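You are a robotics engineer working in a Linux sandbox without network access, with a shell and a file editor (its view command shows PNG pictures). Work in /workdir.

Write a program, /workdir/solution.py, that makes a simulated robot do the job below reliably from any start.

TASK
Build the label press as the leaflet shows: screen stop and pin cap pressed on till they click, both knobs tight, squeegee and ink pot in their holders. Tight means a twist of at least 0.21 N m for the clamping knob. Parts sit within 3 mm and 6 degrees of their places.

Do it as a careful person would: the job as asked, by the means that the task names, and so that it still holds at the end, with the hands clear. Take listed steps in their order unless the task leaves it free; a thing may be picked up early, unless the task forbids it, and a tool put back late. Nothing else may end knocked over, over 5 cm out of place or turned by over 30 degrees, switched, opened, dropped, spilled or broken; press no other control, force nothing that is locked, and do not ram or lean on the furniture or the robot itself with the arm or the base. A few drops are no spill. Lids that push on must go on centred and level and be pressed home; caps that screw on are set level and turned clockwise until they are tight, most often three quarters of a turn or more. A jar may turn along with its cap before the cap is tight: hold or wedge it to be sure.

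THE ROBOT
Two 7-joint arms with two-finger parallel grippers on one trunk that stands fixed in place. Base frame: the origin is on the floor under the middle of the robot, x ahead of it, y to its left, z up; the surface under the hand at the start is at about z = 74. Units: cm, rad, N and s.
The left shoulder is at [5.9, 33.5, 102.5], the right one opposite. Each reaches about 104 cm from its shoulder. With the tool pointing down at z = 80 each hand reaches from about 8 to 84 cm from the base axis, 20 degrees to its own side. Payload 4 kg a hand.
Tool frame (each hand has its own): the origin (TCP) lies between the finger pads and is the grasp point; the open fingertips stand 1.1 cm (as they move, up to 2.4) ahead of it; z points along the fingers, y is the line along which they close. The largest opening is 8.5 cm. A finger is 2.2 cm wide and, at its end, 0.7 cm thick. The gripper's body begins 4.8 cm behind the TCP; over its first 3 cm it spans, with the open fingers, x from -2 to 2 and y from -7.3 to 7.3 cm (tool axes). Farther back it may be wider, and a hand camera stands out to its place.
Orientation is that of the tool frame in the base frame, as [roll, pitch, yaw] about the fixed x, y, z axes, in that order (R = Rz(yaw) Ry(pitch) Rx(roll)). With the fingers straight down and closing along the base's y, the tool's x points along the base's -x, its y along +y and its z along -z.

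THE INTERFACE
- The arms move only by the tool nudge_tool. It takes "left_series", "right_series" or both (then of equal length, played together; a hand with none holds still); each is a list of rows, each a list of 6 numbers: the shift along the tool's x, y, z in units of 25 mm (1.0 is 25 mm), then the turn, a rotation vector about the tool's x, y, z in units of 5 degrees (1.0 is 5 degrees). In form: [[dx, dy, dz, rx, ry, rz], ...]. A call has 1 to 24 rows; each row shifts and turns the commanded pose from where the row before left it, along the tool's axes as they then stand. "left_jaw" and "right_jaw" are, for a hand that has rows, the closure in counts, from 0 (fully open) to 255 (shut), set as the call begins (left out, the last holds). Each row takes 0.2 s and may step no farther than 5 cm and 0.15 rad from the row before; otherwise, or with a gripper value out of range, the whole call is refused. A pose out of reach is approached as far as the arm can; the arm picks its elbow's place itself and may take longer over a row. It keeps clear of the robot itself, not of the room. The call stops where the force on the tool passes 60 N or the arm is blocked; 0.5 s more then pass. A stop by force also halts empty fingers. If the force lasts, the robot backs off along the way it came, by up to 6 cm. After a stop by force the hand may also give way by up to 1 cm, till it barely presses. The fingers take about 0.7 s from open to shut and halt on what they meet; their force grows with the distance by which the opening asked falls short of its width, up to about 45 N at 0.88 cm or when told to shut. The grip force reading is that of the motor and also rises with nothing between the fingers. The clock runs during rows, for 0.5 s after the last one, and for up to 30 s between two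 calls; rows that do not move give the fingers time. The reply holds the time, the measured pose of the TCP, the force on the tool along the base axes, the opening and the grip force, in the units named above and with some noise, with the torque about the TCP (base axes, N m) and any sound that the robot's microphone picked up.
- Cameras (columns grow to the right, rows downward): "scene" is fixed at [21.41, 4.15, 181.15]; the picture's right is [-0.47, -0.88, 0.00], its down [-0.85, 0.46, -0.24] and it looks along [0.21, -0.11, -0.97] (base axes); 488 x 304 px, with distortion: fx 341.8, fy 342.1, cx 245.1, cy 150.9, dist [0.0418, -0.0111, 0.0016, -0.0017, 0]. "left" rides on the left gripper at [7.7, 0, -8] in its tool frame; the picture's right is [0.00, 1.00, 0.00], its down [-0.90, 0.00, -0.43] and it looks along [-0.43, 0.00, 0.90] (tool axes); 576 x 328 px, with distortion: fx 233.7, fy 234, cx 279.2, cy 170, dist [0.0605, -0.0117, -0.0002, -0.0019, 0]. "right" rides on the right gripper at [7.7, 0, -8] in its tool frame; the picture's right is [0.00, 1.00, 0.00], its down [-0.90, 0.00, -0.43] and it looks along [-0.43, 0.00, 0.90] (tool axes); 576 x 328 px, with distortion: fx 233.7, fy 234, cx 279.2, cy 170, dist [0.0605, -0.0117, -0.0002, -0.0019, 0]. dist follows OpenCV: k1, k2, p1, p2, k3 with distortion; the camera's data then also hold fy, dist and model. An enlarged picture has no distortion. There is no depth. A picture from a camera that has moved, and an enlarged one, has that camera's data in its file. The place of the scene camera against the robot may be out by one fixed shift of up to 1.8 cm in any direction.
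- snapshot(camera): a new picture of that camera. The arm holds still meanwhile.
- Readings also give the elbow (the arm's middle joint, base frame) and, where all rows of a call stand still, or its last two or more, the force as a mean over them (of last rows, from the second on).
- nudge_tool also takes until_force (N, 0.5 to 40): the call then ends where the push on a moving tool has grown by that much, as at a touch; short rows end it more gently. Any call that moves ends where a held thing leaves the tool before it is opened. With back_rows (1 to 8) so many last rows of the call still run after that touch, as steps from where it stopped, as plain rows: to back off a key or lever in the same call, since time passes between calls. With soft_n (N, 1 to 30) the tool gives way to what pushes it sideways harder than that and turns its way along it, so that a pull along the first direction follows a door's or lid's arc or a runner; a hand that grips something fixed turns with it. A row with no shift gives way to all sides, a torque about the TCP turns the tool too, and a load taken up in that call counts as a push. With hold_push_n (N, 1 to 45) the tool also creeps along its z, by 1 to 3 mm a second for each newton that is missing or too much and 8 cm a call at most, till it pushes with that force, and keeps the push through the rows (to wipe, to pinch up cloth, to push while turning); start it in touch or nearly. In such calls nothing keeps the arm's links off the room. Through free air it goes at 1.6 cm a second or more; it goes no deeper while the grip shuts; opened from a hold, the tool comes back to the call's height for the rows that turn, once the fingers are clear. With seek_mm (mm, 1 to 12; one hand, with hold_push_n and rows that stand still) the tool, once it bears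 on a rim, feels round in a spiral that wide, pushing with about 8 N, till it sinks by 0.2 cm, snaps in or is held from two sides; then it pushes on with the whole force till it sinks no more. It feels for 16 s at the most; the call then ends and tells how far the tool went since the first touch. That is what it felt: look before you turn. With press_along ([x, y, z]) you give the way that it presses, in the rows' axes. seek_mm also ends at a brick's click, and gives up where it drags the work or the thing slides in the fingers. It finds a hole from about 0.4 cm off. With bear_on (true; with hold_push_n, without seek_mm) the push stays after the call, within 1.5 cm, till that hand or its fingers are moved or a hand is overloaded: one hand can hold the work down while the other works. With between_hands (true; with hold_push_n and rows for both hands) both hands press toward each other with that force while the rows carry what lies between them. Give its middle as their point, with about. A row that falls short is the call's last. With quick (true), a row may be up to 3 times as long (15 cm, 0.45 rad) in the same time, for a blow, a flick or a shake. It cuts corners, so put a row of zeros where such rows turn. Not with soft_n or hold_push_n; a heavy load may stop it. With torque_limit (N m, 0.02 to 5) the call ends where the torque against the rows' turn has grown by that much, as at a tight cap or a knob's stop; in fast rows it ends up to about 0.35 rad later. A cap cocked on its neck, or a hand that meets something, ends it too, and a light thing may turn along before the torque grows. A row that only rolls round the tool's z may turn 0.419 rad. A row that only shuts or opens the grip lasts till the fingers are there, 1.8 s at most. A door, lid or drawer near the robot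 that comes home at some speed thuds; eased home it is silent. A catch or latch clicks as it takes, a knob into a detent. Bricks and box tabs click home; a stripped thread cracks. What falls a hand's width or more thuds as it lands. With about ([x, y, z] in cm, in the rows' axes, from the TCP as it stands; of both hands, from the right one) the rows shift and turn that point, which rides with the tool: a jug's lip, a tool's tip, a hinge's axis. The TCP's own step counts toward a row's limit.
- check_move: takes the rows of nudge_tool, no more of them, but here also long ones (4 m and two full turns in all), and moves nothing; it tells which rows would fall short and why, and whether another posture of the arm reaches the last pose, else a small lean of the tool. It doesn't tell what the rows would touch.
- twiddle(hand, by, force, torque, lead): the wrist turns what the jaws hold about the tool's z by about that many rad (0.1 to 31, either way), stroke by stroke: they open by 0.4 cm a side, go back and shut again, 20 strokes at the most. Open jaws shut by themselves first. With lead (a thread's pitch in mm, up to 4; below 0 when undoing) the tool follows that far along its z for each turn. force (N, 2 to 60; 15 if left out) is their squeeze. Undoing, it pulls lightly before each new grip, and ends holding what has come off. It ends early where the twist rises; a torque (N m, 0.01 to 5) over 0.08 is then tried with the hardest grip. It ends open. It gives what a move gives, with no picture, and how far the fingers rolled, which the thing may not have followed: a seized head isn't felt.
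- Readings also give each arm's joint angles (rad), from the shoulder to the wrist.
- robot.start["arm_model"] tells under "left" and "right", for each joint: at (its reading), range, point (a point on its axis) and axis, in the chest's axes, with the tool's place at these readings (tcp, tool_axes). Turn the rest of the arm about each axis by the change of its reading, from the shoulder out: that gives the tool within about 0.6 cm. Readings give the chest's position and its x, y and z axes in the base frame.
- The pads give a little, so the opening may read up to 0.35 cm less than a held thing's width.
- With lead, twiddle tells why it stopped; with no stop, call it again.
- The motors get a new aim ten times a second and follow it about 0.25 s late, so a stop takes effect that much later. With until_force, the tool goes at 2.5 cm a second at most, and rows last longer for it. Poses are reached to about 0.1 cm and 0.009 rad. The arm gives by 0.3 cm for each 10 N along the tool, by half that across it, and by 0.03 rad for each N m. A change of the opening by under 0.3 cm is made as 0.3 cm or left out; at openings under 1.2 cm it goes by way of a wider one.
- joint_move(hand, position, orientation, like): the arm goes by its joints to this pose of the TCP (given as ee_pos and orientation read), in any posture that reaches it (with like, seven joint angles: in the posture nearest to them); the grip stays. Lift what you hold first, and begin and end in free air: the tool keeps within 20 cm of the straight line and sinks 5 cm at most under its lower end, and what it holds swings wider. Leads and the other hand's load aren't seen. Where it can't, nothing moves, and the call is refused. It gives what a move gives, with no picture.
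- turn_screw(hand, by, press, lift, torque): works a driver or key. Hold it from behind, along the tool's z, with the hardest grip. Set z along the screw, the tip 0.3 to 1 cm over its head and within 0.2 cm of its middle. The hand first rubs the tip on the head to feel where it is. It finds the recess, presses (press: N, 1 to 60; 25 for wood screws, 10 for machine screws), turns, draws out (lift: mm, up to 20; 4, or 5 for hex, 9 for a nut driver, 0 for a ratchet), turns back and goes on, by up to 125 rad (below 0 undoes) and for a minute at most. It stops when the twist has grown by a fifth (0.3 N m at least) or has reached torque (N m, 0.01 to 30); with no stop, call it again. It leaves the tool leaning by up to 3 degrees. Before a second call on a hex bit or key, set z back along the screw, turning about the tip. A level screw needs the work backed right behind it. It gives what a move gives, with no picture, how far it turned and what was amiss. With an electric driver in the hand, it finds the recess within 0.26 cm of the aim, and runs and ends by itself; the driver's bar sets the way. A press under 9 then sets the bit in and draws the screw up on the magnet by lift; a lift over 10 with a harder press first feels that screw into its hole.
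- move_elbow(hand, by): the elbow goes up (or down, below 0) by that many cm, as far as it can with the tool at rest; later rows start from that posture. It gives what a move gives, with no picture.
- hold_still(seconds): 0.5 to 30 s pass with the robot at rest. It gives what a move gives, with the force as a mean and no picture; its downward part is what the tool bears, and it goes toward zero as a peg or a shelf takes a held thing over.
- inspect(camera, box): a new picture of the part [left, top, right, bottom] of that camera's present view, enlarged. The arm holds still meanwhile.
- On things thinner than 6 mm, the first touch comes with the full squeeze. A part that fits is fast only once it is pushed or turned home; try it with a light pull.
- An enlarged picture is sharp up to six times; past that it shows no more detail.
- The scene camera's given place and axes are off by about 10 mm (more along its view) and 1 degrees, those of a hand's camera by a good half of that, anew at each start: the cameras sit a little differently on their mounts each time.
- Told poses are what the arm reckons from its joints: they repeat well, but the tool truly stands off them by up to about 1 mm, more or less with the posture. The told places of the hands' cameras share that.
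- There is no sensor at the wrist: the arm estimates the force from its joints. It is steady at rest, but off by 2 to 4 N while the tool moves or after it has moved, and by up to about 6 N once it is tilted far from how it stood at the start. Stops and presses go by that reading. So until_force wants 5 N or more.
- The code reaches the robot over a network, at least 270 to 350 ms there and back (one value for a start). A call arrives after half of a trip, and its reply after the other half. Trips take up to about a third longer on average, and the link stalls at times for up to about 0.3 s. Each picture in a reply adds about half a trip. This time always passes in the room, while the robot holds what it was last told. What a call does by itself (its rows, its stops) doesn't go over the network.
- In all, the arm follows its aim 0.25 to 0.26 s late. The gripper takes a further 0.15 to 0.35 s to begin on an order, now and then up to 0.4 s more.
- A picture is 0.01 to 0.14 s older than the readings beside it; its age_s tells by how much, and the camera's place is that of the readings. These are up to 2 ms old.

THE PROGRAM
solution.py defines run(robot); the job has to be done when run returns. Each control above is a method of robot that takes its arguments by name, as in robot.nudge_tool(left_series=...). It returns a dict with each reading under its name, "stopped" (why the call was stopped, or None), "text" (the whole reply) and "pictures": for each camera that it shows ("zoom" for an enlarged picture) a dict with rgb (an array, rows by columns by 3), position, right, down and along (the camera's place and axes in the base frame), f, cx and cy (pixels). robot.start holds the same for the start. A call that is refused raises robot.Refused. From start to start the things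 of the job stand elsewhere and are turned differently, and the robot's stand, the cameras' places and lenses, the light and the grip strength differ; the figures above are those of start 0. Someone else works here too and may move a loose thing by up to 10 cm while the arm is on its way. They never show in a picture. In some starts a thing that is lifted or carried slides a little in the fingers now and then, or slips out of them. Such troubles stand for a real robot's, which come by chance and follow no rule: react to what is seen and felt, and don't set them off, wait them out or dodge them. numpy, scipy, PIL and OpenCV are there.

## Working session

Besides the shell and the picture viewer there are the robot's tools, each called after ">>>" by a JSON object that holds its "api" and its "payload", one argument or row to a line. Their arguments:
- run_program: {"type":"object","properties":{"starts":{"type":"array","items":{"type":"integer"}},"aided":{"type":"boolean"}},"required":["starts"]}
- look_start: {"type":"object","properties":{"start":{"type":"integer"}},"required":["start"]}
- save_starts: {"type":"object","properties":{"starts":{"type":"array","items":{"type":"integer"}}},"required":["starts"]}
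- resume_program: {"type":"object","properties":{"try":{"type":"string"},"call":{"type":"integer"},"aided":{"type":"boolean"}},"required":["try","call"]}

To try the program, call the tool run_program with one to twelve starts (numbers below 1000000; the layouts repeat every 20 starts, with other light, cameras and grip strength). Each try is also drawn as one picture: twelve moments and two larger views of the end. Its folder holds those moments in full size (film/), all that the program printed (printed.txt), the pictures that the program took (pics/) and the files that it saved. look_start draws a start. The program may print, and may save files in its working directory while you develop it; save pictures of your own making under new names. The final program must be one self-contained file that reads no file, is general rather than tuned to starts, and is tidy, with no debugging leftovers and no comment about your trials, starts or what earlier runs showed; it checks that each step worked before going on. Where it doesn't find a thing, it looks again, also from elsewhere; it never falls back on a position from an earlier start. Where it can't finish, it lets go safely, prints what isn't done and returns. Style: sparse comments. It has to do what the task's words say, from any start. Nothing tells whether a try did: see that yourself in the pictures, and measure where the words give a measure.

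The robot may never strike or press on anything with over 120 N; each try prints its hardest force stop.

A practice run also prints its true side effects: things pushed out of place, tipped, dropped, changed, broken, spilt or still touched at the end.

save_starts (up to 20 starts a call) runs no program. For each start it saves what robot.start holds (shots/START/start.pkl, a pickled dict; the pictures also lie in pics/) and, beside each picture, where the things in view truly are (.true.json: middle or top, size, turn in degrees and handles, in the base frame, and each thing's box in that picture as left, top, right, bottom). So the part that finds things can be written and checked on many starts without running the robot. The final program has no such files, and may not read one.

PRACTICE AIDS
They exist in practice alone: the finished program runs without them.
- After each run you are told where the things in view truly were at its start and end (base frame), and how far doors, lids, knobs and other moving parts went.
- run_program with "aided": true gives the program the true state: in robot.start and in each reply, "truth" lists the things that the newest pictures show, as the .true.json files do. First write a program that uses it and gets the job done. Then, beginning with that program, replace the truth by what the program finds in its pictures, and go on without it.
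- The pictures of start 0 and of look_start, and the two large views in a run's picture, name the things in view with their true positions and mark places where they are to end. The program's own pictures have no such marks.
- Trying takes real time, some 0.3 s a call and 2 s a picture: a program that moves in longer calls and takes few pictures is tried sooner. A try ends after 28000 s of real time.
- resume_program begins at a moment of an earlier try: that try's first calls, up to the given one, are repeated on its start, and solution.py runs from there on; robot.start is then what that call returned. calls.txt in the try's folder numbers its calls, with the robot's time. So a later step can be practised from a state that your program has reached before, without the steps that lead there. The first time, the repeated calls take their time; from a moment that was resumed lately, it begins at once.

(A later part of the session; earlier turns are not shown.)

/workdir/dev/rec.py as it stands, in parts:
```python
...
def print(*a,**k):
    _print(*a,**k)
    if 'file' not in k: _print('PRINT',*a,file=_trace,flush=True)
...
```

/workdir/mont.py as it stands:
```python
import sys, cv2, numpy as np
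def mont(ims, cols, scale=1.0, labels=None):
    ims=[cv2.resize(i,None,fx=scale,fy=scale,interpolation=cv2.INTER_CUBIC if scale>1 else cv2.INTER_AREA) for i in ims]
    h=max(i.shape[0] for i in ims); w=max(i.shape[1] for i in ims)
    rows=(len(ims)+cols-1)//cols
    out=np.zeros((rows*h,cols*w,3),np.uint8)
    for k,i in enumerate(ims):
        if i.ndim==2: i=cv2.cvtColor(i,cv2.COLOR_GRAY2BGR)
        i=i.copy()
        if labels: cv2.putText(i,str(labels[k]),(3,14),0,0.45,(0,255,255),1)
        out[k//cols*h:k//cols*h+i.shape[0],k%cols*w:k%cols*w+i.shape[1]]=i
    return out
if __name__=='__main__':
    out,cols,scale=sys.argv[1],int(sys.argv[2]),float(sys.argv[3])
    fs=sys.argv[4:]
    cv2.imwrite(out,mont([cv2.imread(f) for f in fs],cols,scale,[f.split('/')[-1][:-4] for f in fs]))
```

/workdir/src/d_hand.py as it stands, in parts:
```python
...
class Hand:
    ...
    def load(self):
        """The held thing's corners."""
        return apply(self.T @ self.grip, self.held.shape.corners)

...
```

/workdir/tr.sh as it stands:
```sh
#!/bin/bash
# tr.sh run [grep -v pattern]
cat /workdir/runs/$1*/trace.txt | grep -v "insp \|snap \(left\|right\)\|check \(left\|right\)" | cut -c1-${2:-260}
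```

```bash
cd /workdir && cat src/f_scene.py src/g_move.py; cat dev/rec.py dev/env.py
```

```text
# ---------------------------------------------------------------- knowing the table

SPOTS = {"right": [(54, -20), (54, -55), (30, -58), (30, -20)], "left": [(54, 15), (30, 18)]}
MORE_SPOTS = {"right": [(42, -38), (68, -40), (45, -76), (22, -40), (66, -14)], "left": [(42, 0), (68, 8), (44, 36), (22, 2), (22, 36)]}


class Scene:
    """The robot, and what it knows of the things on the table."""

    def __init__(self, robot):
        self.robot, self.state = robot, dict(robot.start)
        self.hands = self.left, self.right = Hand(self, "left"), Hand(self, "right")
        self.things, self.hints, self.upset, self.bans = [], [], set(), {}
        self.base = self.top = self.cells = None
        self.level = TABLE

    def call(self, name, **arguments):
        reply = getattr(self.robot, name)(**arguments)
        self.state.update(reply)
        return reply

    def other(self, hand):
        return self.left if hand is self.right else self.right

    def clearance(self, P, limit, skip=()):
        limit = min(limit, P[:, 2].min() - self.level)
        low, high = P.min(0), P.max(0)
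        for shape, T in self.bodies(skip):
            mid = apply(T, shape.mid)
            if norm(mid - np.clip(mid, low, high)) < shape.radius + limit:
                limit = shape.distance(apply(inv(T), P), limit)
        return limit

    def bodies(self, skip=()):
        """Every known shape with its pose."""
        lying = [(thing.shape, thing.T) for thing in self.things if thing not in skip]
        return lying + [(hand.held.shape, hand.T @ hand.grip) for hand in self.hands if hand.held and hand.held not in skip]

    def near(self, point, reach, skip=()):
        return [(shape, T) for shape, T in self.bodies(skip) if norm(apply(T, shape.mid) - point) < reach + shape.radius]

    def free_spots(self, thing, most=9):
        size = thing.shape.radius
        room = cv2.distanceTransform(np.uint8((GRID[..., :2] @ self.top[:, :2].T + self.top[:, 2]).max(2) < -1), cv2.DIST_L2, 3)
        for other in self.things:
            if other is not thing:
                outline = ConvexHull(other.corners[:, :2]).equations
                room = np.minimum(room, (GRID[..., :2] @ outline[:, :2].T + outline[:, 2]).max(2))
        reach = [abs(np.linalg.norm(GRID[..., :2] - hand.arm.shoulder[:2], axis=2) - 50) for hand in self.hands]
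        merit = np.where(room > size + 2, np.minimum(room - size, 7) - 0.15 * np.maximum(*reach) - np.clip(np.minimum(*reach) - 12, 0, None), -99)
        spots = []
        while len(spots) < most and merit.max() > -15:
            spots.append(GRID[np.unravel_index(merit.argmax(), merit.shape)][:2])
            merit[np.linalg.norm(GRID[..., :2] - spots[-1], axis=2) < 11] = -99
        return spots

    def make_way(self, hand):
        self.park(self.other(hand))

    def park(self, hand):
        if not hand.parked:
            hand.travel(frame([34, hand.side * 60, 106], rot(Z * rad(180 + hand.side * 40)) @ DOWN), alone=False)
            hand.parked = True

    def view_from(self, hand, poses, costs, alone=True, jaw=OPEN, margin=2.0, ahead=None):
        """Goes to the easiest of these poses that works, and from which the tool can move by ahead."""
        costs = hand.arm.ease(poses)[0] + costs
        other = self.other(hand)
        skin = cKDTree(other.skin(other.T, other.opening))
        clear = (poses[k] for k in costs.argsort()[:np.isfinite(costs).sum()]
                 if self.clearance(hand.skin(poses[k], jaw), margin, [hand.held]) >= margin
                 and (alone or skin.query(hand.skin(poses[k], jaw))[0].min() > 4))
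        for T in itertools.islice(clear, 5 if alone else 14):
            try:
                if alone:
                    self.make_way(hand)
                if hand.can_reach(T):
                    hand.travel(T, None if hand.held else jaw, [] if ahead is None else [shifted(T, ahead)], alone)
                    return True
            except Dropped:
                raise
            except Trouble:
                continue
        return False

    def look_at(self, hand, spot, distance, swerve=0.0):
        point = np.array([*spot[:2], self.level])
        out = math.atan2(*(point - hand.arm.shoulder)[1::-1])
        ways = list(itertools.product((swerve, out + swerve), np.radians([0, 10, 20, 30, 40, -10, -20, -30])))
        return self.view_from(hand, [hand.looking(point, distance, *way) for way in ways],
                              np.array([2 * abs(tilt) + 0.2 * abs(azimuth - swerve) for azimuth, tilt in ways]))

    def nearest_hand(self, point):
        return min(self.hands, key=lambda hand: norm(point[:2] - hand.arm.shoulder[:2]))

    def survey(self):
        """Finds the base and the leaflet, tunes both cameras on the base, then finds the parts."""
        views, found = [], None
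        for spots in (SPOTS, MORE_SPOTS):
            for hand in (self.left, self.right):
                mine = [hand.picture() for spot in spots[hand.name] if self.look_at(hand, spot, 42)]
                if hand.tint is None:
                    hand.tint = table_tint([hand.first, *mine])
                for view in mine:
                    view.tint = hand.tint
                views += mine
            found = max(filter(None, map(find_base, views)), key=lambda fit: fit.support * fit.count, default=None)
            if found and found.support > 0.3:
                break
        else:
            raise Trouble("the base is not to be seen")
        self.base = Thing(BASE, frame([*found.T[:2, 3], TABLE], rot(Z * heading(found.T))))
        self.chart(views)
        self.level = np.mean([self.tune(hand) for hand in (self.right, self.left)])
        self.chart(views)
        for hand in (self.left, self.right):
            for spot in SPOTS[hand.name]:
                if self.look_at(hand, spot, 42):
                    self.observe(hand)
        self.follow_hints()

    def chart(self, views):
        cells = survey_map(views)
        self.top = ConvexHull(GRID[cv2.erode(np.uint8(cells > 0), np.ones((3, 3))) > 0][:, :2]).equations - (0, 0, 1)
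        leaflet = find_leaflet(cells, views)
        self.things = [self.base] + ([] if leaflet is None else [Thing(LEAFLET, leaflet)])

    def tune(self, hand):
        """Learns how the camera sits on the hand, from views of the base from several sides."""
        point = apply(self.base.T, (0, 0, 1))
        out = math.atan2(*(point - hand.arm.shoulder)[1::-1])
        views = []
        for distance, azimuth, tilt, roll in ((32, 0, 10, -80), (24, -75, 26, 0), (30, 0, 50, 0), (22, 0, 15, 0), (24, 75, 26, 0), (32, 0, 10, 80)):
            leans = [(k, lean) for k in (1, 0.8, 0.6) for lean in (0, 12, 24, -12, -24)]
            poses = [frame(point, rot(rot(Z * out) @ Y * -rad(lean))) @ frame(-point)
                     @ hand.looking(point, distance, out + k * rad(azimuth), rad(tilt), k * rad(roll)) for k, lean in leans]
            if self.view_from(hand, poses, np.array([4 * (1 - k) + abs(lean) / 20 for k, lean in leans])):
                views.append(hand.picture(self.base.corners, 0.5))
        fit = calibrate(BASE.shape, self.base.T, views) if len(views) > 2 else None
        note("tune", hand.name, len(views), fit and (round(fit.support, 2), gap(self.base.T, fit.T).round(3), fit.sigma[6:].round(3)), hand.fix[:3, 3].round(2))  #dev
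        if fit is None or fit.support < 0.35:
            raise Trouble(f"the {hand.name} camera can't be tuned on the base")
        self.base.T = frame(fit.T[:3, 3], rot(Z * heading(fit.T)))
        return fit.T[2, 3]

    def move_base(self, T):
        move = T @ inv(self.base.T)
        for thing in self.things:
            if thing.fitted or thing is self.base:
                thing.T = move @ thing.T

    def levels_at(self, point):
        x, y, _ = abs(apply(inv(self.base.T), point))
        outside = max(x - 11.5, y - 13.3)
        return [self.level] * int(outside > -3) + [self.level + PLATE] * int(outside < 3)

    def sought(self):
        """The kinds that an unknown patch may be."""
        kinds = [kind for kind in PARTS if sum(t.kind is kind and t.fitted for t in self.things) < kind.count]
        known = {thing.kind for thing in self.things}
        return kinds + [STAND] * (STAND not in known) + [CRADLE, FULL_CRADLE] * (CRADLE not in known)

    def add(self, thing, view):
        if thing.kind is FULL_CRADLE:
            parts = [Thing(CRADLE, thing.T), Thing(PIN, thing.T @ PIN_IN_CRADLE)]
            parts[1].quality, parts[1].cradled = thing.quality, True
        else:
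            parts = [thing]
        if thing.kind is CAP:
            thing.T = mouth_first(thing.T, view)
        note("found", thing.name, thing.mid.round(2), round(math.degrees(heading(thing.T))), thing.T[2, :3].round(2), round(thing.quality, 2))  #dev
        self.things += parts
        return parts

    def observe(self, hand, reach=38.0):
        """Forgets things that have gone from their places in this view, and looks closely at what is new."""
        view = hand.picture()
        centre = view.on_level((view.w / 2, view.h / 2), self.level)
        canvas = Canvas(view, centre, 8, top=self.top)
        for thing in list(self.things):
            if thing.kind.pinches and not thing.fitted and norm(thing.mid - centre) < reach:
                clear = view.open_to(apply(thing.T, thing.shape.P[::9]), self.near(thing.mid, 12, [thing])).mean()
                if clear > 0.75 and canvas.judge(thing.shape, thing.T)[0] < -0.1:
                    note("gone", thing.name)  #dev
                    self.forget(thing)
        for shape, T in self.bodies():
            canvas.cover(shape, T, 3)
        rim = cv2.dilate(np.uint8(~Canvas(view, centre, 8).free), np.ones((9, 9)), borderValue=1) > 0
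        for blob in canvas.blobs(self.level):
            outline = canvas.footprint(blob, self.level + 1)
            spot = outline.mean(0)
            if norm(spot - centre) > reach or np.ptp(outline, axis=0).max() > 40 or not (blob & canvas.free).any():
                continue
            found = [] if (blob & rim).any() else self.study(hand, outline)
            for thing in found:
                canvas.cover(thing.shape, thing.T, 3)
            if not found:
                self.hints.append(spot)

    def study(self, hand, outline):
        """Names the things within this outline, from an enlarged picture."""
        spot, found = outline.mean(0), []
        view = hand.picture(outline, 2.5)
        canvas = Canvas(view, spot, 7, self.bodies(), self.top)
        area = np.zeros(canvas.free.shape, np.uint8)
        cv2.fillConvexPoly(area, cv2.convexHull(np.int32(canvas.view.pixels(outline))), 1)
        area = cv2.dilate(area, np.ones((7, 7))) > 0
        for _ in range(3):
            patch = np.any([blob & area for blob in canvas.blobs(self.level, 0.8)] + [area & False], 0)
            thing = canvas.identify(self.sought(), patch, self.levels_at(spot), self.upset, self.near(spot, 10))
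            if thing is None or self.clearance(apply(thing.T, thing.shape.P[::3]), 0) < -0.45:
                break
            found += self.add(thing, view)
            canvas.cover(thing.shape, thing.T, 3)
        return found

    def forget(self, thing):
        self.things.remove(thing)
        self.hints.append(thing.mid)

    def loose(self, kind):
        return sorted((t for t in self.things if t.kind is kind and not t.fitted), key=lambda t: -t.quality)

    def follow_hints(self, kind=None):
        """Looks at the places where something unknown showed, till the kind is found."""
        seen = []
        while self.hints and len(seen) < 8 and not (kind and self.loose(kind)):
            spot = self.hints.pop()
            explained = not kind and self.clearance(np.array([[*spot[:2], self.level + 1.2]]), 1.1) < 1.1
            if not explained and all(norm((spot - other)[:2]) > 6 for other in seen):
                seen.append(spot)
                hand = self.nearest_hand(spot)
                note("hint", spot.round(1))  #dev
                if self.look_at(hand, spot, 34):
                    self.observe(hand, 24)

    def locate(self, kind):
        """A loose thing of this kind. Looks for one if none is known."""
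        self.follow_hints(kind)
        for spots, distance, swerve in ((SPOTS, 42, 0), (MORE_SPOTS, 36, 0), (SPOTS, 36, 0.9), (MORE_SPOTS, 36, -0.9)):
            for hand in self.hands:
                for spot in spots[hand.name]:
                    if self.loose(kind):
                        return self.loose(kind)[0]
                    if self.look_at(hand, spot, distance, swerve):
                        self.observe(hand)
            self.follow_hints(kind)
            self.upset.add(kind)
        if not self.loose(kind):
            raise Lost(f"the {kind.name} is not to be found")
        return self.loose(kind)[0]


# ---------------------------------------------------------------- taking things and setting them down

FINE = 0.12, 0.08, 0.05, 0.04, 0.03, 0.03
IN_HAND = np.array([0.12, 0.05, 0.08, 0.012, 0.03, 0.012])


class Handler(Scene):
    def relook(self, hand, thing):
        """Refits a loose thing from close by, and tells whether it is still there."""
        view, shape = hand.picture(thing.corners, 2.0), thing.shape
        others = self.near(thing.mid, 10, [thing])
        canvas = Canvas(view, thing.mid, 7, top=self.top)
        level = (thing.kind.alike[:, :3, :3] @ thing.kind.rests[0][2, :3] @ thing.T[2, :3]).max() > 0.999
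        prior = FLAT if level or thing.cradled else LYING
        step = np.clip(0.3 / shape.radius, 0.02, 0.1)
        fits = [refine(shape, T, [view], prior, others=others)
                for T in (thing.T, snap(shape, thing.T, view, 0.8, turns=(-step, 0, step), density=9, others=others, level=True))]
        colours = [canvas.judge(shape, fit.T)[0] for fit in fits]
        fit, colour = max(zip(fits, colours), key=lambda pair: 2 * pair[0].support + pair[1])
        note("relook", thing.name, gap(thing.T, fit.T).round(2), round(fit.support, 2), round(colour, 2))  #dev
        if fit.support < 0.2 or fit.support + 0.5 * colour < 0.42:
            return False
        thing.T = mouth_first(fit.T, view) if thing.kind is CAP else fit.T
        return True

    def pick(self, planner, plan):
        thing, hand = planner.thing, plan.hand
        before = thing.T
        hand.travel(shifted(before @ plan.grasp, Z * HOVER), OPEN, [before @ plan.grasp])
        if not self.relook(hand, thing):
            self.forget(thing)
            self.observe(hand, 24)
            raise Moved(f"the {thing.name} is no longer where it lay")
        tool = thing.T @ plan.grasp
        spares = [s for s in (2.4, 1.6, 0.9) if all(planner.room(shifted(tool, Z * h), plan.width + s, 0.05 * s) for h in (0, 1.5, 3.5))]
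        if not spares or norm(gap(before, thing.T)[3:]) > 0.3:
            raise Moved(f"the {thing.name} lies otherwise than was thought")
        hand.check(hand.line(shifted(tool, Z * (thing.corners[:, 2].max() + 4 - tool[2, 3])), jaw=plan.width + spares[0], rest=2))
        reply = hand.line(tool, until_force=9)
        if reply["stopped"] or not hand.at(tool, 0.35):
            hand.line(shifted(hand.T, Z * HOVER))
            raise Trouble(f"the fingers met something on their way to the {thing.name}")
        hand.set_jaw(0)
        if not -0.65 < hand.opening - plan.width < 0.35:
            hand.set_jaw(plan.width + spares[0])
            hand.line(shifted(hand.T, Z * HOVER))
            self.forget(thing)
            raise Trouble(f"the fingers missed the {thing.name}")
        self.things.remove(thing)
        hand.held, hand.grip, hand.width, thing.cradled = thing, inv(plan.grasp), hand.opening, False
        hand.check(hand.line(shifted(hand.T, Z * 2), step=1))
        hand.check(hand.line(shifted(hand.T, Z * (HOVER - 2)), step=2.5))
        self.regard(hand, [hand.picture(hand.load, 1.0)])

    def regard(self, hand, views):
        """Finds how the held thing sits in the fingers."""
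        hand.check()
        shape, tool, view = hand.held.shape, views[-1].tool, views[-1]
        T = tool @ hand.grip
        about = tool @ frame([0, 0, fingertip(hand.width) - 0.8])
        others = self.near(apply(T, shape.mid), 4, [hand.held]) + view.screens * (len(views) > 1)
        steps = np.array(list(itertools.product(np.arange(-1.5, 1.51, 0.15), np.arange(-0.45, 1.51, 0.15), np.arange(-6, 6.1) * 0.05)))
        poses = [about @ frame([x, 0, z], rot(Y * a)) @ inv(about) @ T for x, z, a in steps]
        slid = best_of(shape, poses, view, others, 11, 0.03 * np.linalg.norm(steps * (1, 1, 4), axis=1))
        fit = refine(shape, T, views, IN_HAND, FINE + FINE[-3:], others, about=about)
        other = refine(shape, slid, views, IN_HAND * (2, 1, 2, 1, 2, 1), FINE + FINE[-3:], others, about=about)
        note("regard", hand.held.name, *[(gap(inv(about) @ T @ inv(T) @ about, inv(about) @ f.T @ inv(T) @ about).round(2), round(f.support, 2)) for f in (fit, other)])  #dev
        if other.support > fit.support + 0.06:
            fit = other
        hand.grip = inv(tool) @ fit.T
        return fit

    def let_go(self, hand, spare, away=Z * HOVER):
        """Opens the fingers and draws them away. The thing is known where it was left."""
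        thing, hand.held = hand.held, None
        thing.T = hand.T @ hand.grip
        hand.set_jaw(hand.width + 0.25 + spare)
        self.things.append(thing)
        hand.line(shifted(hand.T, unit(away) * 2), step=1)
        hand.line(shifted(hand.T, away - unit(away) * 2), step=2.5)
        return thing

    def set_down(self, hand, target):
        tool = target @ inv(hand.grip)
        hand.travel(shifted(tool, Z * 3), then=[tool])
        self.regard(hand, [hand.picture(hand.load, 1.0)])
        tool = target @ inv(hand.grip)
        hand.check(hand.line(shifted(tool, Z * 1.0), step=2))
        hand.push(shifted(tool, -Z * 0.15), 6)
        thing = self.let_go(hand, 0.9)
        thing.T = frame([*thing.T[:2, 3], target[2, 3]], target[:3, :3])

    def fetch(self, kind, way, finishers):
        """Takes a part, regripping it on the table where need be, so that it can go along the way."""
        for _ in range(8):
            planner = Planner(self, self.locate(kind))
            plan = planner.plan(way, finishers)
            try:
                self.pick(planner, plan)
                if plan.final:
                    return plan
                self.set_down(plan.hand, plan.target)
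            except Moved as trouble:
                print(trouble)
            except Trouble:
                self.shun(plan)
                raise
        raise Trouble(f"the {kind.name} could not be taken")

    def shun(self, plan):
        """Makes this grasp, and those near it, less welcome from now on."""
        kind, hand, j = plan.key
        G = grasps_of(kind)[0]
        for k in np.flatnonzero(np.trace(G[:, :3, :3] @ G[j, :3, :3].T, axis1=1, axis2=2) > 2.85):
            self.bans[kind, hand, k] = self.bans.get((kind, hand, k), 0) + 1.5

    def unload(self, hand):
        """Leaves the hand empty and clear of the work."""
        if hand.held and hand.opening > hand.width - 0.45:
            hand.line(shifted(hand.T, Z * 4), step=1, until_force=15)
            planner = Planner(self, hand.held)
            hand.held.T = hand.T @ hand.grip
            for target in planner.refuges(hand)[:3]:
                try:
                    return self.set_down(hand, target)
                except Dropped:
                    break
                except Trouble:
                    continue
            else:
                hand.push(shifted(hand.T, -Z * (hand.load[:, 2].min() - self.level)), 6)
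                self.upset.add(hand.held.kind)
                self.forget(self.let_go(hand, 0.9))
        if hand.held:
            self.upset.add(hand.held.kind)
            self.hints.append(hand.load.mean(0))
            hand.held = None


# ---- development recorder
import pickle as _pickle, time as _time, traceback as _tb
np.set_printoptions(precision=3,suppress=True,linewidth=200)
_trace=open('trace.txt','w'); _job=[None]; _rec=[None]
import re as _re
def note(*a):
    print(_re.sub(r' +',' ',_re.sub(r'np.float(64|32)\(([^)]*)\)|array',r'\2',' '.join(map(str,a)))),file=_trace,flush=True)
class Rec:
    def __init__(s,robot):
        s._r=robot; s.start=robot.start; s.Refused=robot.Refused; s.log=[('start',{},s._strip(robot.start))]; s.n=0; s.t0=_time.time(); s.wait=0; s.now=robot.start['t']; s.marks={}
    def _strip(s,rep):
        rep=dict(rep)
        rep['pictures']={c:{**p,'rgb':cv2.imencode('.png',p['rgb'])[1]} for c,p in rep.get('pictures',{}).items()}
        return rep
    def __getattr__(s,name):
        f=getattr(s._r,name)
        def g(**kw):
            t=_time.time()
            try: rep=f(**kw)
            except s.Refused as e:
                s.log.append((name,kw,str(e))); note('   # REFUSED',name,e); raise
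            s.wait+=_time.time()-t
            s.n+=1; s.log.append((name,kw,s._strip(rep))); s.now=rep.get('t',s.now)
            show(s.n,name,kw,rep)
            j=_job[0]
            if j is not None and name in('inspect','snapshot'):
                s.marks[len(s.log)-1]=dict(n=s.n,things=[(t.name,t.T.copy(),t.fitted) for t in j.things],fix={h.name:h.fix.copy() for h in j.hands},tint={h.name:h.tint for h in j.hands},offset={h.name:h.offset.copy() for h in j.hands},held={h.name:(h.held.name,h.grip.copy()) for h in j.hands if h.held},mount={h.name:h.mount for h in j.hands},level=j.level,top=j.top)
            return rep
        return g
    def save(s):
        _pickle.dump(s.log,open('log.pkl','wb')); _pickle.dump(s.marks,open('marks.pkl','wb')); print('# real %.0f s, waiting %.0f s; robot %.0f s'%(_time.time()-s.t0,s.wait,s.now))
def show(n,name,kw,rep):
    if name=='check_move':
        if 'short' in rep['text']: note('   #',n,'check',rep['text'][:260])
        return
    if name in('inspect','snapshot'): note('   #',n,name[:4],kw.get('camera'),kw.get('box','')); return
    hs=[h for h in('left','right') if h+'_series' in kw or kw.get('hand')==h]
    o={k:(np.round(v,2).tolist() if not isinstance(v,(str,bool)) else v) for k,v in kw.items() if 'series' not in k and k not in('hand','like','position','orientation')}
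    known=('t:','left_','right_','chest','left joints','right joints')
    extra=[l for l in rep['text'].split('\n') if not l.startswith(known)]
    extra=[_re.sub(r'; the commanded pose now lies.*','',_re.sub(r'(left|right) joints allow.*','',l)).replace('the force on the tool changed by as much as was asked','TOUCH') for l in extra]
    note('   #',n,rep['t'],name[:5],*[f"{h[0]}{len(kw.get(h+'_series',[]))} {rep[h+'_ee_pos']} F{rep[h+'_force']} w{rep[h+'_opening']}" for h in hs],o or '',' | '.join(extra)[:400])
import os as _os
_named={}
def _names(robot):
    d={'robot':robot}
    for k,v in list(globals().items()):
        if isinstance(v,Kind): d['K'+k]=v; d['S'+k]=v.shape
        if isinstance(v,type) and v.__module__==Kind.__module__: d['C'+v.__name__]=v
    return d
class _P(_pickle.Pickler):
    def persistent_id(s,o): return s.ids.get(id(o))
class _U(_pickle.Unpickler):
    def persistent_load(s,k): return s.names[k]
def checkpoint(job):
    r=_rec[0]; note('CHECKPOINT',r.n)
    with open('state_%d.pkl'%r.n,'wb') as f:
        p=_P(f); p.ids={id(v):k for k,v in _names(job.robot).items()}
        firsts=[h.first for h in job.hands]
        for h in job.hands: h.first=None
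        p.dump(job)
        for h,v in zip(job.hands,firsts): h.first=v
def _peek(robot,path):
    u=_U(open(path,'rb')); u.names=_names(robot); return u.load()
def _load(robot,path):
    u=_U(open(path,'rb')); u.names=_names(robot); job=u.load(); job.state.update(robot.start); _job[0]=job
    
    for h in job.hands: h.mean=h.told
    fresh=seats()
    for a,b in zip(fresh,job.seats): a.thing=b.thing
    job.seats=fresh
    _rec[0].n=int(path.split('_')[-1][:-4]); return job
_print=print
def print(*a,**k):
    _print(*a,**k)
    if 'file' not in k: _print('PRINT',*a,file=_trace,flush=True)
_init=Scene.__init__
def _init2(s,robot):
    _init(s,robot); _job[0]=s
Scene.__init__=_init2
_run=run
def run(robot):
    r=_rec[0]=Rec(robot)
    global Job,real
    if 'RESUME' in globals() and robot.start['t']>0:
        import glob
        def fits(f):
            try: j=_peek(r,f)
            except Exception: return False
            return all(norm(np.subtract(j.state[k],robot.start[k]))<0.08 for k in('left_ee_pos','right_ee_pos')) and abs(j.state['t']-robot.start['t'])<8
        path=next(f for f in sorted(glob.glob('/workdir/runs/*/state_*.pkl'),reverse=True) if fits(f)); note('RESUMED',path)
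        job=_load(r,path); real=Job; Job=lambda robot:job
        if 'AFTER' in globals(): AFTER(job)
    try: _run(r)
    except Exception: print(_tb.format_exc())
    finally: r.save()
import glob as _g
note=lambda *a:None
for _f in sorted(_g.glob('/workdir/src/*.py')): exec(compile(open(_f).read(),_f,'exec'))
for _f in ('tools','data'): exec(compile(open(f'/workdir/dev/{_f}.py').read(),_f,'exec'))
np.set_printoptions(precision=3,suppress=True,linewidth=170)
```

```bash
cd /workdir && ./tr.sh 012 | tail -60; ls runs/012_start45 runs/009_start45; cat dev/tools.py dev/data.py; ls view | tail -30
```

```text
 # 334 420.7 nudge r2 [56.74, -54.97, 83.79] F[-1.3, 0.1, -1.1] w6.57 
regard press head (([-0.03, -0.04, -0.07, 0. , -0.01, -0. ]), 0.14) (([ 0.02, 0.04, -0.19, 0. , 0.01, -0. ]), 0.55)
 # 337 426.7 nudge r21 [41.1, -29.45, 86.67] F[-0.3, -1.6, -1.4] w6.57 
 # 338 428.4 move_ r0 [41.11, -29.45, 86.71] F[-0.7, 0.7, -2.2] w6.57 {'by': 5.75} 
register [ 0.162 -0.008 0.1 0.005 -0.002 0.008] 0.68 537 [0.005 0.006 0.013 0.001 0.001 0.001 0.007]
regard press head (([ 0.01, 0.01, -0.01, 0. , 0. , 0. ]), 0.65) (([ 0.01, 0.01, -0.01, 0. , 0. , 0. ]), 0.65)
line up [ 0.289 0.216 -1.067 0.009 -0.006 0.012]
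 # 342 431.2 nudge r2 [41.35, -29.24, 85.57] F[-0.9, -1.1, -0.7] w6.57 
register [ 0.02 -0.006 0.027 -0. -0. 0. ] 0.69 563 [0.005 0.006 0.012 0.001 0.001 0.001 0.007]
regard press head (([ 0.01, 0. , -0.01, 0. , 0. , -0. ]), 0.66) (([ 0.01, 0. , -0.02, 0. , 0. , -0. ]), 0.68)
line up [-0.001 -0.004 0.018 -0.002 -0.002 0.004]
 # 345 433.5 nudge r1 [41.37, -29.27, 85.59] F[-0.9, -1.0, -0.7] w6.57 
 # 346 437.5 nudge r15 [41.38, -29.34, 82.24] F[-0.1, 0.4, 0.7] w6.57 {'until_force': 9} stopped in row 15 (right hand): TOUCH
short 0.25
 # 347 447.8 nudge r3 [41.52, -29.16, 81.89] F[-1.5, -1.2, 2.4] w6.57 {'hold_push_n': 12, 'seek_mm': 3, 'press_along': [0.01, -0.01, 1.0]} the right tool went since the first touch: [0.2, 0.09, -0.07] | stopped in row 3 (right hand): it sank and bears again, o
short -0.13
 # 348 449.3 nudge r1 [41.52, -29.16, 81.89] F[-0.9, -1.0, 2.4] w7.47 {'right_jaw': 32} 
 # 349 450.5 nudge r2 [41.45, -29.18, 83.89] F[0.4, 0.7, 0.6] w7.47 
 # 350 451.9 nudge r3 [41.47, -29.17, 88.84] F[-0.9, 0.7, 0.6] w7.47 
 # 351 453.1 nudge r1 [41.48, -29.17, 88.88] F[-0.3, 0.5, 0.8] w8.53 {'right_jaw': 0} 
register [ 0.001 0.037 -0.022 0.002 -0. -0.001] 0.55 697 [0.005 0.006 0.012 0.001 0.001 0.001 0.006]
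examine press head [-0.11 0.028 -0.054 0.004 0.003 -0.001] 0.61
CHECKPOINT 353
plan hinge pin [120 96] [76 76] [ 0. 20.]
 # 355 457.5 nudge r8 [34.0, -60.08, 105.99] F[0.0, -0.1, 2.0] w8.53 
 # 356 463.6 joint l0 [51.19, 5.42, 100.96] F[0.4, 0.2, -0.8] w8.53 
 # 358 465.5 nudge l4 [51.32, 5.43, 84.72] F[1.3, -0.1, -1.1] w8.53 {'left_jaw': 0} 
relook hinge pin [ 0.03 0.12 0. -0. 0. 0. ] 0.36 0.85
 # 361 467.8 nudge l3 [51.25, 5.56, 81.48] F[1.2, 0.1, -1.5] w4.65 {'left_jaw': 117} 
 # 362 470.1 nudge l1 [51.27, 5.58, 77.75] F[0.8, -0.8, -0.2] w4.65 {'until_force': 9} 
 # 363 471.7 nudge l1 [51.31, 5.58, 77.77] F[2.2, -0.3, -0.3] w2.23 {'left_jaw': 255} 
 # 364 473.1 nudge l3 [51.21, 5.56, 79.83] F[0.4, 0.2, -3.0] w2.23 
 # 365 474.6 nudge l3 [51.23, 5.59, 84.8] F[0.0, 0.5, -2.4] w2.23 
regard hinge pin (([ 0. , 0. , -0. , -0. , 0.01, -0. ]), 0.33) (([-0.4 , -0.04, 0.7 , 0. , 0.07, 0. ]), 0.42)
 # 368 477.5 nudge l5 [46.14, -6.88, 82.63] F[0.9, 0.0, -1.5] w2.23 
 # 372 487.1 joint r0 [28.07, -14.66, 100.98] F[-0.2, -1.6, 0.8] w8.53 
 # 374 489.1 nudge r4 [28.03, -14.71, 88.54] F[-0.6, 0.0, 2.5] w8.53 {'right_jaw': 0} 
register [ 0.213 0.064 0.183 -0.007 -0.001 0.005] 0.6 482 [0.025 0.008 0.026 0.001 0.001 0.001 0.009]
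register [0. 0. 0. 0. 0. 0.] 0.0 0 [0.304 0.29 0.185 0.006 0.006 0.01 0.03 ]
PRINT Traceback (most recent call last):
  File "solution.py", line 2046, in run
    try: _run(r)
         ~~~~^^^
  File "solution.py", line 1949, in run
    job.build()
    ~~~~~~~~~^^
  File "solution.py", line 1944, in build
    {STOP: self.fit_stop, PIN: self.fit_pin, CAP: self.fit_cap, KNOB: self.fit_knob}.get(seat.kind, self.fit_plain)(seat)
    ~~~~~~~~~~~~~~~~~~~~~~~~~~~~~~~~~~~~~~~~~~~~~~~~~~~~~~~~~~~~~~~~~~~~~~~~~~~~~~~~~~~~~~~~~~~~~~~~~~~~~~~~~~~~~~~^^^^^^
  File "solution.py", line 1896, in fit_pin
    self.line_up(hand, seat, helper if watching else None)
    ~~~~~~~~~~~~^^^^^^^^^^^^^^^^^^^^^^^^^^^^^^^^^^^^^^^^^^
  File "solution.py", line 1807, in line_up
    self.regard(hand, [self.look(eye, points, 1.0) for eye in (helper, hand) if eye])
                       ~~~~~~~~~^^^^^^^^^^^^^^^^^^
  File "solution.py", line 1791, in look
    raise Trouble("the base is not where it was")
<run_path>.Trouble: the base is not where it was

PRINT # real 113 s, waiting 111 s; robot 489 s
runs/009_start45:
calls.txt
film
film.png
log.pkl
marks.pkl
pics
printed.txt
solution.py
state_126.pkl
state_169.pkl
state_214.pkl
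state_251.pkl
state_289.pkl
state_325.pkl
trace.txt

runs/012_start45:
calls.txt
film
film.png
log.pkl
marks.pkl
pics
printed.txt
solution.py
state_325.pkl
state_353.pkl
trace.txt
import pickle,sys,glob,json,time
sys.path.insert(0,'/workdir')
from mont import mont
def load(f,fix=None):
    p=pickle.load(open(f,'rb')); v=View(p,fix); v.pic=p; return v
def draw(v,items,scale=2,im=None,gain=1.0):
    if im is None: im=cv2.resize(np.clip(v.rgb[:,:,::-1]*gain,0,255).astype(np.uint8),None,fx=scale,fy=scale,interpolation=cv2.INTER_CUBIC)
    for shape,T in items:
        k=v.visible(shape,T,most=5000)
        for q in v.pixels(apply(T,shape.P[k])):
            cv2.circle(im,(int(((q[0]+.5)*scale-.5)*16),int(((q[1]+.5)*scale-.5)*16)),14,(0,255,255) if shape is not None else 0,-1,cv2.LINE_AA,4)
    return im
def fitdims(build,par,free,Ts,groups,spreads,prior=None,cam=False,perview=0.03):
    """groups: list of view lists, one per pose in Ts"""
    par=dict(par); Ts=list(Ts)
    nv=sum(len(g) for g in groups)
    for sp in spreads:
        sh=build(par); n=len(free); N=n+6*len(Ts)+6+3*nv
        dP=[]
        for f in free:
            s2=build({**par,f:par[f]+1e-5})
            if len(s2.P)!=len(sh.P): s2=build({**par,f:par[f]-1e-5}); dP.append((sh.P-s2.P)/1e-5)
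            else: dP.append((s2.P-sh.P)/1e-5)
        H=np.zeros((N,N)); b=np.zeros(N); got=tot=0; iv=0
        H[range(n),range(n)]=1/max(sp,0.1)**2*0.3
        c0=n+6*len(Ts)
        H[range(c0,c0+6),range(c0,c0+6)]=1/np.square([.6]*3+[.012]*3) if cam else 1e12
        for gi,(T,g) in enumerate(zip(Ts,groups)):
            o=n+6*gi; pr=np.array(prior if prior is not None else [9,9,.003,.002,.002,9])
            H[range(o,o+6),range(o,o+6)]=1/pr**2
            for v in g:
                k=v.visible(sh,T,most=1500); iv+=1
                o2=c0+6+3*(iv-1); H[range(o2,o2+3),range(o2,o2+3)]=1/perview**2
                if not hasattr(v,'off'): v.off=np.zeros(3)
                b[o2:o2+3]=-v.off/perview**2
                if len(k)<4: continue
                r,w,J,Jc=v.pull(sh,shifted(T,v.off),k,sp); got+=w.sum(); tot+=sh.weight[k].sum()
                A=np.zeros((len(k),N)); A[:,o:o+6]=J; A[:,c0:c0+6]=Jc; A[:,o2:o2+3]=J[:,:3]
                for i in range(n): A[:,i]=(J[:,:3]*(dP[i][k]@T[:3,:3].T)).sum(1)
                w=w/max(.06,sp)**2; H+=A.T@(A*w[:,None]); b+=A.T@(w*r)
        d=np.linalg.solve(H,b)
        for i,f in enumerate(free): par[f]+=d[i]
        Ts=[nudged(T,d[n+6*gi:n+6*gi+6]) for gi,T in enumerate(Ts)]
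        iv=0
        for g in groups:
            for v in g: v.off=v.off+d[c0+6+3*iv:c0+9+3*iv]; iv+=1
        if cam: fx=groups[0][0].fix; fx[:]=fx@frame(d[c0:c0+3],rot(d[c0+3:c0+6]))
    print('support %.2f'%(got/tot),{k:round(float(par[k]),3) for k in free})
    for T in Ts: print('  pose',T[:3,3].round(3),np.degrees(Rotation.from_matrix(T[:3,:3]).as_euler('xyz')).round(2))
    return par,Ts
import pickle,glob,sys,time
sys.path.insert(0,'/workdir')
from mont import mont
def decode(p):
    return {**p,'rgb':cv2.imdecode(p['rgb'],1)}
def load_log(d):
    log=pickle.load(open(d+'/log.pkl','rb'))
    for name,kw,rep in log:
        if isinstance(rep,dict): rep['pictures']={c:decode(p) for c,p in rep.get('pictures',{}).items()}
    return log
def shots_of(log):
    """list of dict(hand,pic,kind,rep,kw)"""
    out=[]; st={}
    for n,(name,kw,rep) in enumerate(log):
        if not isinstance(rep,dict): continue
        st={**st,**rep}
        for c,p in rep['pictures'].items():
            out.append(dict(hand=kw.get('camera',c),pic=p,kind=name,rep=st,kw=kw,n=n))
    return out
SURVEYS=sorted(glob.glob('/workdir/runs/00[67]_start*'),key=lambda s:int(s.split('start')[1]))
def save(name,ims,cols,scale=1,labels=None):
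    cv2.imwrite('/workdir/view/'+name,mont(ims,cols,scale,labels))
KINDS={k.name:k for k in (*PARTS,BASE,LEAFLET,STAND,CRADLE)}
class Run:
    def __init__(s,name):
        s.d=glob.glob('/workdir/runs/'+name)[0]; s.log=pickle.load(open(s.d+'/log.pkl','rb')); s.marks=pickle.load(open(s.d+'/marks.pkl','rb'))
        s.by={m['n']:i for i,m in s.marks.items()}; s.trace=open(s.d+'/trace.txt').read().split('\n')
    def state(s,i):
        for name,kw,rep in s.log[i::-1]:
            if isinstance(rep,dict) and 'left_opening' in rep: return rep
    def view(s,n):
        i=s.by[n]; m=s.marks[i]; name,kw,rep=s.log[i]; h=kw['camera']
        v=View(decode(list(rep['pictures'].values())[0]),m['fix'][h],m['tint'][h]); v.mount=m['mount'][h]
        v.told=m.get('offset',{}).get(h,np.eye(4))@v.told; v.st=s.state(i); v.fingers=[finger_shape(round(v.st[h+'_opening'],1))]
        v.things=[(KINDS[a],T,f) for a,T,f in m['things']]; v.hand=h; v.mark=m
        v.held=(KINDS[m['held'][h][0]],v.tool@m['held'][h][1]) if h in m['held'] else None
        return v
    def before(s,word):
        """call numbers of the last picture before each trace line that starts with word"""
        out=[]; last=None
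        for l in s.trace:
            p=l.split()
            if len(p)>2 and p[0]=='#' and p[2] in('insp','snap'): last=int(p[1])
            if l.startswith(word): out.append(last)
        return out
def overlay(v,scale=1.5,gain=1.0,extra=()):
    items=[(k.shape,T) for k,T,f in v.things]+([(v.held[0].shape,v.held[1])] if v.held else [])+list(extra)
    im=cv2.resize(np.clip(v.rgb[:,:,::-1]*gain,0,255).astype(np.uint8),None,fx=scale,fy=scale,interpolation=cv2.INTER_CUBIC)
    for n,(shape,T) in enumerate(items):
        k=v.visible(shape,T,items[:n]+items[n+1:],most=5000)
        for q in v.pixels(apply(T,shape.P[k])): cv2.circle(im,(int(((q[0]+.5)*scale-.5)*16),int(((q[1]+.5)*scale-.5)*16)),16,(0,255,255) if shape is BASE.shape else (255,255,0),-1,cv2.LINE_AA,4)
    return im
a.png
b.png
c.png
```

```bash
cd /workdir && python3 - <<'E'
import json,glob
for f in sorted(glob.glob('shots/0/pics/*scene*.true.json')):
    d=json.load(open(f))
    print(json.dumps(d)[:6000])
E
grep -n -i "snap\b\|heard" runs/009_start4*/trace.txt | grep -i heard; for s in 40 42 45; do echo; grep -n -B12 -A8 "short" runs/009_start$s/trace.txt | head -24 | cut -c1-250; done
```

```text
{"time_s": 0.0, "things": [{"name": "press base", "centre": [50.4, -18.0, 77.3], "size": [23.0, 26.6, 6.6], "yaw": -96.0, "tilt": 0, "foot_top_z": [74.0, 80.6], "box": [223, 75, 317, 168]}, {"name": "platen post", "centre": [39.2, -1.1, 76.0], "size": [3.0, 3.0, 4.0], "yaw": -30.0, "tilt": 0, "foot_top_z": [74.0, 78.0], "box": [234, 167, 244, 179]}, {"name": "label platen", "centre": [45.2, 11.7, 75.0], "size": [5.6, 10.0, 2.0], "yaw": -50.0, "tilt": 0, "foot_top_z": [74.0, 76.0], "box": [176, 162, 212, 189]}, {"name": "hinge block", "centre": [69.6, -2.4, 77.7], "size": [1.6, 3.2, 7.4], "yaw": 156.0, "tilt":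 0, "foot_top_z": [74.0, 81.4], "box": [192, 82, 205, 96]}, {"name": "hinge block", "centre": [59.1, -2.1, 77.7], "size": [1.6, 3.2, 7.4], "yaw": 116.0, "tilt": 0, "foot_top_z": [74.0, 81.4], "box": [206, 109, 219, 125]}, {"name": "press head", "centre": [65.3, -43.9, 75.7], "size": [9.0, 6.5, 3.4], "yaw": 162.0, "tilt": 0, "foot_top_z": [74.0, 77.4], "box": [315, 33, 326, 57]}, {"name": "hinge pin", "centre": [66.4, 13.3, 76.4], "size": [2.3, 2.3, 15.6], "yaw": 0.0, "tilt": 90, "foot_top_z": [75.0, 77.7], "box": [136, 109, 182, 134]}, {"name": "printing screen", "centre": [47.0, -48.9, 74.7], "size": [12.0, 20.0, 1.4], "yaw": 84.0, "tilt": 0, "foot_top_z": [74.0, 75.4], "box": [327, 55, 380, 117]}, {"name": "clamp bar", "centre": [44.3, 34.5, 74.5], "size": [9.0, 2.2, 1.1], "yaw": 97.0, "tilt": 0, "foot_top_z": [74.0, 75.1], "box": [114, 202, 143, 225]}, {"name": "squeegee", "centre": [48.7, 22.8, 74.9], "size": [1.8, 6.0, 6.4], "yaw": -97.0, "tilt": 90, "foot_top_z": [74.0, 75.8], "box": [144, 170, 170, 196]}, {"name": "white ink pot", "centre": [61.5, 31.0, 76.0], "size": [4.0, 4.0, 4.0], "yaw": -6.0, "tilt": 0, "foot_top_z": [74.0, 78.0], "box": [111, 154, 124, 166]}, {"name": "pin cap", "centre": [68.9, -23.2, 75.0], "size": [2.0, 2.3, 2.2], "yaw": 97.0, "tilt": 90, "foot_top_z": [74.0, 76.0], "box": [251, 62, 260, 71]}, {"name": "screen stop", "centre": [56.8, 9.4, 74.9], "size": [1.9, 1.9, 5.3], "yaw": -2.0, "tilt": 90, "foot_top_z": [74.0, 75.9], "box": [180, 133, 191, 149]}, {"name": "clamping knob", "centre": [40.8, -36.2, 75.1], "size": [2.9, 2.9, 2.3], "yaw": -54.0, "tilt": 0, "foot_top_z": [74.0, 76.3], "box": [327, 113, 338, 123]}, {"name": "clamping knob", "centre": [76.4, -33.0, 75.1], "size": [2.9, 2.9, 2.3], "yaw": 169.0, "tilt": 0, "foot_top_z": [74.0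, 76.3], "box": [266, 32, 275, 41]}, {"name": "leaflet", "centre": [85.3, -3.2, 87.3], "size": [42.0, 19.3, 26.5], "yaw": -96.0, "tilt": 0, "foot_top_z": [74.0, 100.5], "box": [82, -4, 249, 101]}]}
runs/009_start40/trace.txt:188:   # 217 278.0 nudge r5 [40.21, -18.92, 79.66] F[-6.3, -6.0, 17.5] w1.88 {'until_force': 28} heard: snap

1-   # 2 6.1 nudge r24 [35.81, -55.72, 105.45] F[-0.6, 0.2, -1.5] w8.52  
2-   # 3 7.6 nudge r3 [34.01, -60.06, 106.05] F[0.7, 0.0, -1.9] w8.52  
3:   # 4 check left hand would fall short: row 4, 5, 6, 7 (row 4: joint 6, 7 at its end (1 is at the shoulder); short by 1.2 cm and 0.454 rad; another posture of the arm reaches the last pose)
4-   # 6 13.8 nudge l22 [50.44, 14.99, 105.48] F[-1.3, 0.0, -1.9] w8.52 {'left_jaw': 0} 
5-   # 7 snap left 
6-   # 10 17.4 nudge l6 [26.55, 18.08, 105.39] F[-1.4, -0.1, -0.6] w8.52 {'left_jaw': 0} 
7-   # 11 snap left 
8-   # 13 21.3 nudge l9 [34.09, 60.02, 105.91] F[-0.4, -1.1, -0.9] w8.52  
9-   # 16 25.7 nudge r10 [50.47, -20.09, 105.45] F[-1.6, -1.5, -0.5] w8.52 {'right_jaw': 0} 
10-   # 17 snap right 
11-   # 20 30.7 nudge r8 [50.54, -54.82, 105.4] F[-1.3, -1.1, -0.9] w8.52 {'right_jaw': 0} 
--
132-   # 169 insp left [168, 48, 429, 196]
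133-   # 170 insp left [193, 123, 330, 200]
134-   # 171 insp left [260, 16, 356, 71]
135-hint [56.6 21.1 74.9]
136-   # 174 222.7 nudge l2 [53.21, 21.03, 97.22] F[-1.8, -2.3, -0.9] w8.52 {'left_jaw': 0} 
137-   # 175 snap left 
138-   # 176 insp left [175, 94, 418, 232]
139-   # 177 insp left [246, 75, 342, 129]
140-   # 178 insp left [272, 54, 368, 109]
141-CHECKPOINT 178
142-plan screen stop [58 42] [72 72] [1.84 1.43]
143-   # 180 230.7 nudge l10 [34.06, 60.02, 105.82] F[0.3, -1.6, -2.3] w8.52  

24-   # 48 67.0 nudge r20 [43.47, -20.43, 95.87] F[0.8, -0.3, 1.0] w8.51 {'right_jaw': 0} 
25-   # 49 insp right [79, 56, 498, 295]
26-tune right 5 (0.61, [ 0.322, -0.221, -0.037,  0.004,  0.002,  0.006], [0.012, 0.012, 0.01 , 0.   , 0.   , 0.001]) [ 0.29 -0.18  0.88]
27-   # 51 71.7 nudge r9 [34.08, -59.87, 106.11] F[0.1, -0.8, 0.7] w8.51  
28-   # 54 76.7 nudge l18 [43.29, -21.71, 95.9] F[1.4, 2.2, 0.8] w8.51 {'left_jaw': 0} 
29-   # 55 insp left [45, 42, 491, 296]
30-   # 58 82.5 nudge l20 [54.16, -15.92, 85.59] F[3.1, 1.9, -0.2] w8.51 {'left_jaw': 0} 
31-   # 59 insp left [38, 50, 525, 328]
32-   # 62 87.3 nudge l10 [41.55, -13.92, 90.91] F[1.0, 2.3, -2.6] w8.51 {'left_jaw': 0} 
33-   # 63 insp left [54, 72, 503, 328]
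34-   # 66 90.9 nudge l3 [46.13, -19.71, 86.23] F[2.7, 1.4, -0.6] w8.51 {'left_jaw': 0} 
35-   # 67 insp left [0, 0, 576, 328]
36:   # 68 check left hand would fall short: row 3 (row 3: the arm would meet the other arm; short by 0.8 cm and 0.122 rad; no clear posture reaches the last pose from here; it does with the tool turned by [-0.175, 0.122, -0.14] rad about the base ax
37:   # 69 check left hand would fall short: row 3 (row 3: the arm would meet the other arm; short by 1.1 cm and 0.175 rad; no clear posture reaches the last pose from here; it does with the tool turned by [-0.122, -0.105, -0.209] rad about the base 
38-   # 72 97.9 nudge l8 [39.55, -24.18, 85.53] F[2.6, 3.7, -0.5] w8.51 {'left_jaw': 0} 
39-   # 73 insp left [30, 63, 494, 328]
40-   # 76 103.6 nudge l18 [48.78, -17.58, 96.01] F[2.4, 1.3, 1.1] w8.51 {'left_jaw': 0} 
41-   # 77 insp left [65, 41, 516, 298]
42-tune left 6 (0.57, [ 0.009,  0.005, -0.089,  0.   ,  0.001,  0.014], [0.012, 0.012, 0.011, 0.   , 0.   , 0.001]) [0.49 0.19 1.42]
43-   # 80 111.0 nudge l17 [50.38, 14.87, 105.35] F[0.6, 0.4, 1.3] w8.51 {'left_jaw': 0} 
44-   # 81 snap left 
45-   # 82 insp left [257, 186, 382, 257]
--
111-   # 141 180.7 nudge l1 [60.01, -21.23, 82.25] F[1.7, 1.2, -1.6] w1.86  

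7-   # 15 22.1 nudge r10 [50.6, -20.0, 105.36] F[-1.4, 0.5, 3.4] w8.53 {'right_jaw': 0} 
8-   # 16 snap right 
9-   # 19 25.7 nudge r8 [50.46, -55.09, 105.2] F[-1.6, 0.4, 3.7] w8.53 {'right_jaw': 0} 
10-   # 20 snap right 
11-   # 23 29.5 nudge r6 [26.45, -57.96, 105.37] F[-1.6, -0.3, 2.0] w8.53 {'right_jaw': 0} 
12-   # 24 snap right 
13-   # 27 33.1 nudge r8 [26.48, -20.05, 105.33] F[-1.6, -0.2, 1.8] w8.53 {'right_jaw': 0} 
14-   # 28 snap right 
15-   # 31 40.9 nudge r12 [31.11, -32.48, 95.94] F[-0.9, 1.0, 2.9] w8.53 {'right_jaw': 0} 
16-   # 32 insp right [111, 72, 441, 261]
17-   # 35 49.1 nudge r20 [30.52, -20.06, 85.57] F[-0.9, -1.0, 2.1] w8.53 {'right_jaw': 0} 
18-   # 36 insp right [31, 56, 507, 328]
19:   # 37 check right hand would fall short: row 3, 4, 5, 6 (row 3: joint 4 at its end (1 is at the shoulder); short by 3.1 cm and 0.506 rad; another posture of the arm reaches the last pose)
20:   # 38 check right hand would fall short: row 7, 8, 9, 10, 11, 12, 13, 14, 15, 16, 17, 18, 19, 20 (row 7: joint 4 at its end (1 is at the shoulder); short by 0.5 cm and 0.07 rad; another posture of the arm reaches the last pose)
21-   # 40 55.7 nudge r20 [33.93, -37.38, 85.55] F[-1.0, 0.6, -0.7] w8.53 {'right_jaw': 0} 
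22-   # 41 insp right [66, 71, 492, 313]
23-   # 44 62.4 nudge r24 [30.31, -27.27, 94.5] F[-0.3, -1.4, 1.1] w8.53 {'right_jaw': 0} 
24-   # 45 64.0 nudge r4 [29.71, -25.64, 95.97] F[-0.3, -1.1, 0.3] w8.53 {'right_jaw': 0} 
25-   # 46 insp right [80, 56, 494, 292]
26-tune right 4 (0.62, [-0.195, -0.538, -0.056, -0.002, -0.   , -0.002], [0.015, 0.018, 0.015, 0.001, 0.   , 0.001]) [0.18 0.04 1.25]
27-   # 48 70.9 nudge r24 [32.17, -46.31, 102.02] F[-0.8, 0.2, 1.8] w8.53  
28-   # 49 75.0 nudge r16 [33.79, -60.11, 106.14] F[-0.8, 0.3, -0.1] w8.53  
29-   # 52 80.3 nudge l19 [29.88, -26.27, 95.73] F[1.3, 1.0, -0.6] w8.53 {'left_jaw': 0} 
30-   # 53 insp left [57, 48, 482, 290]
```

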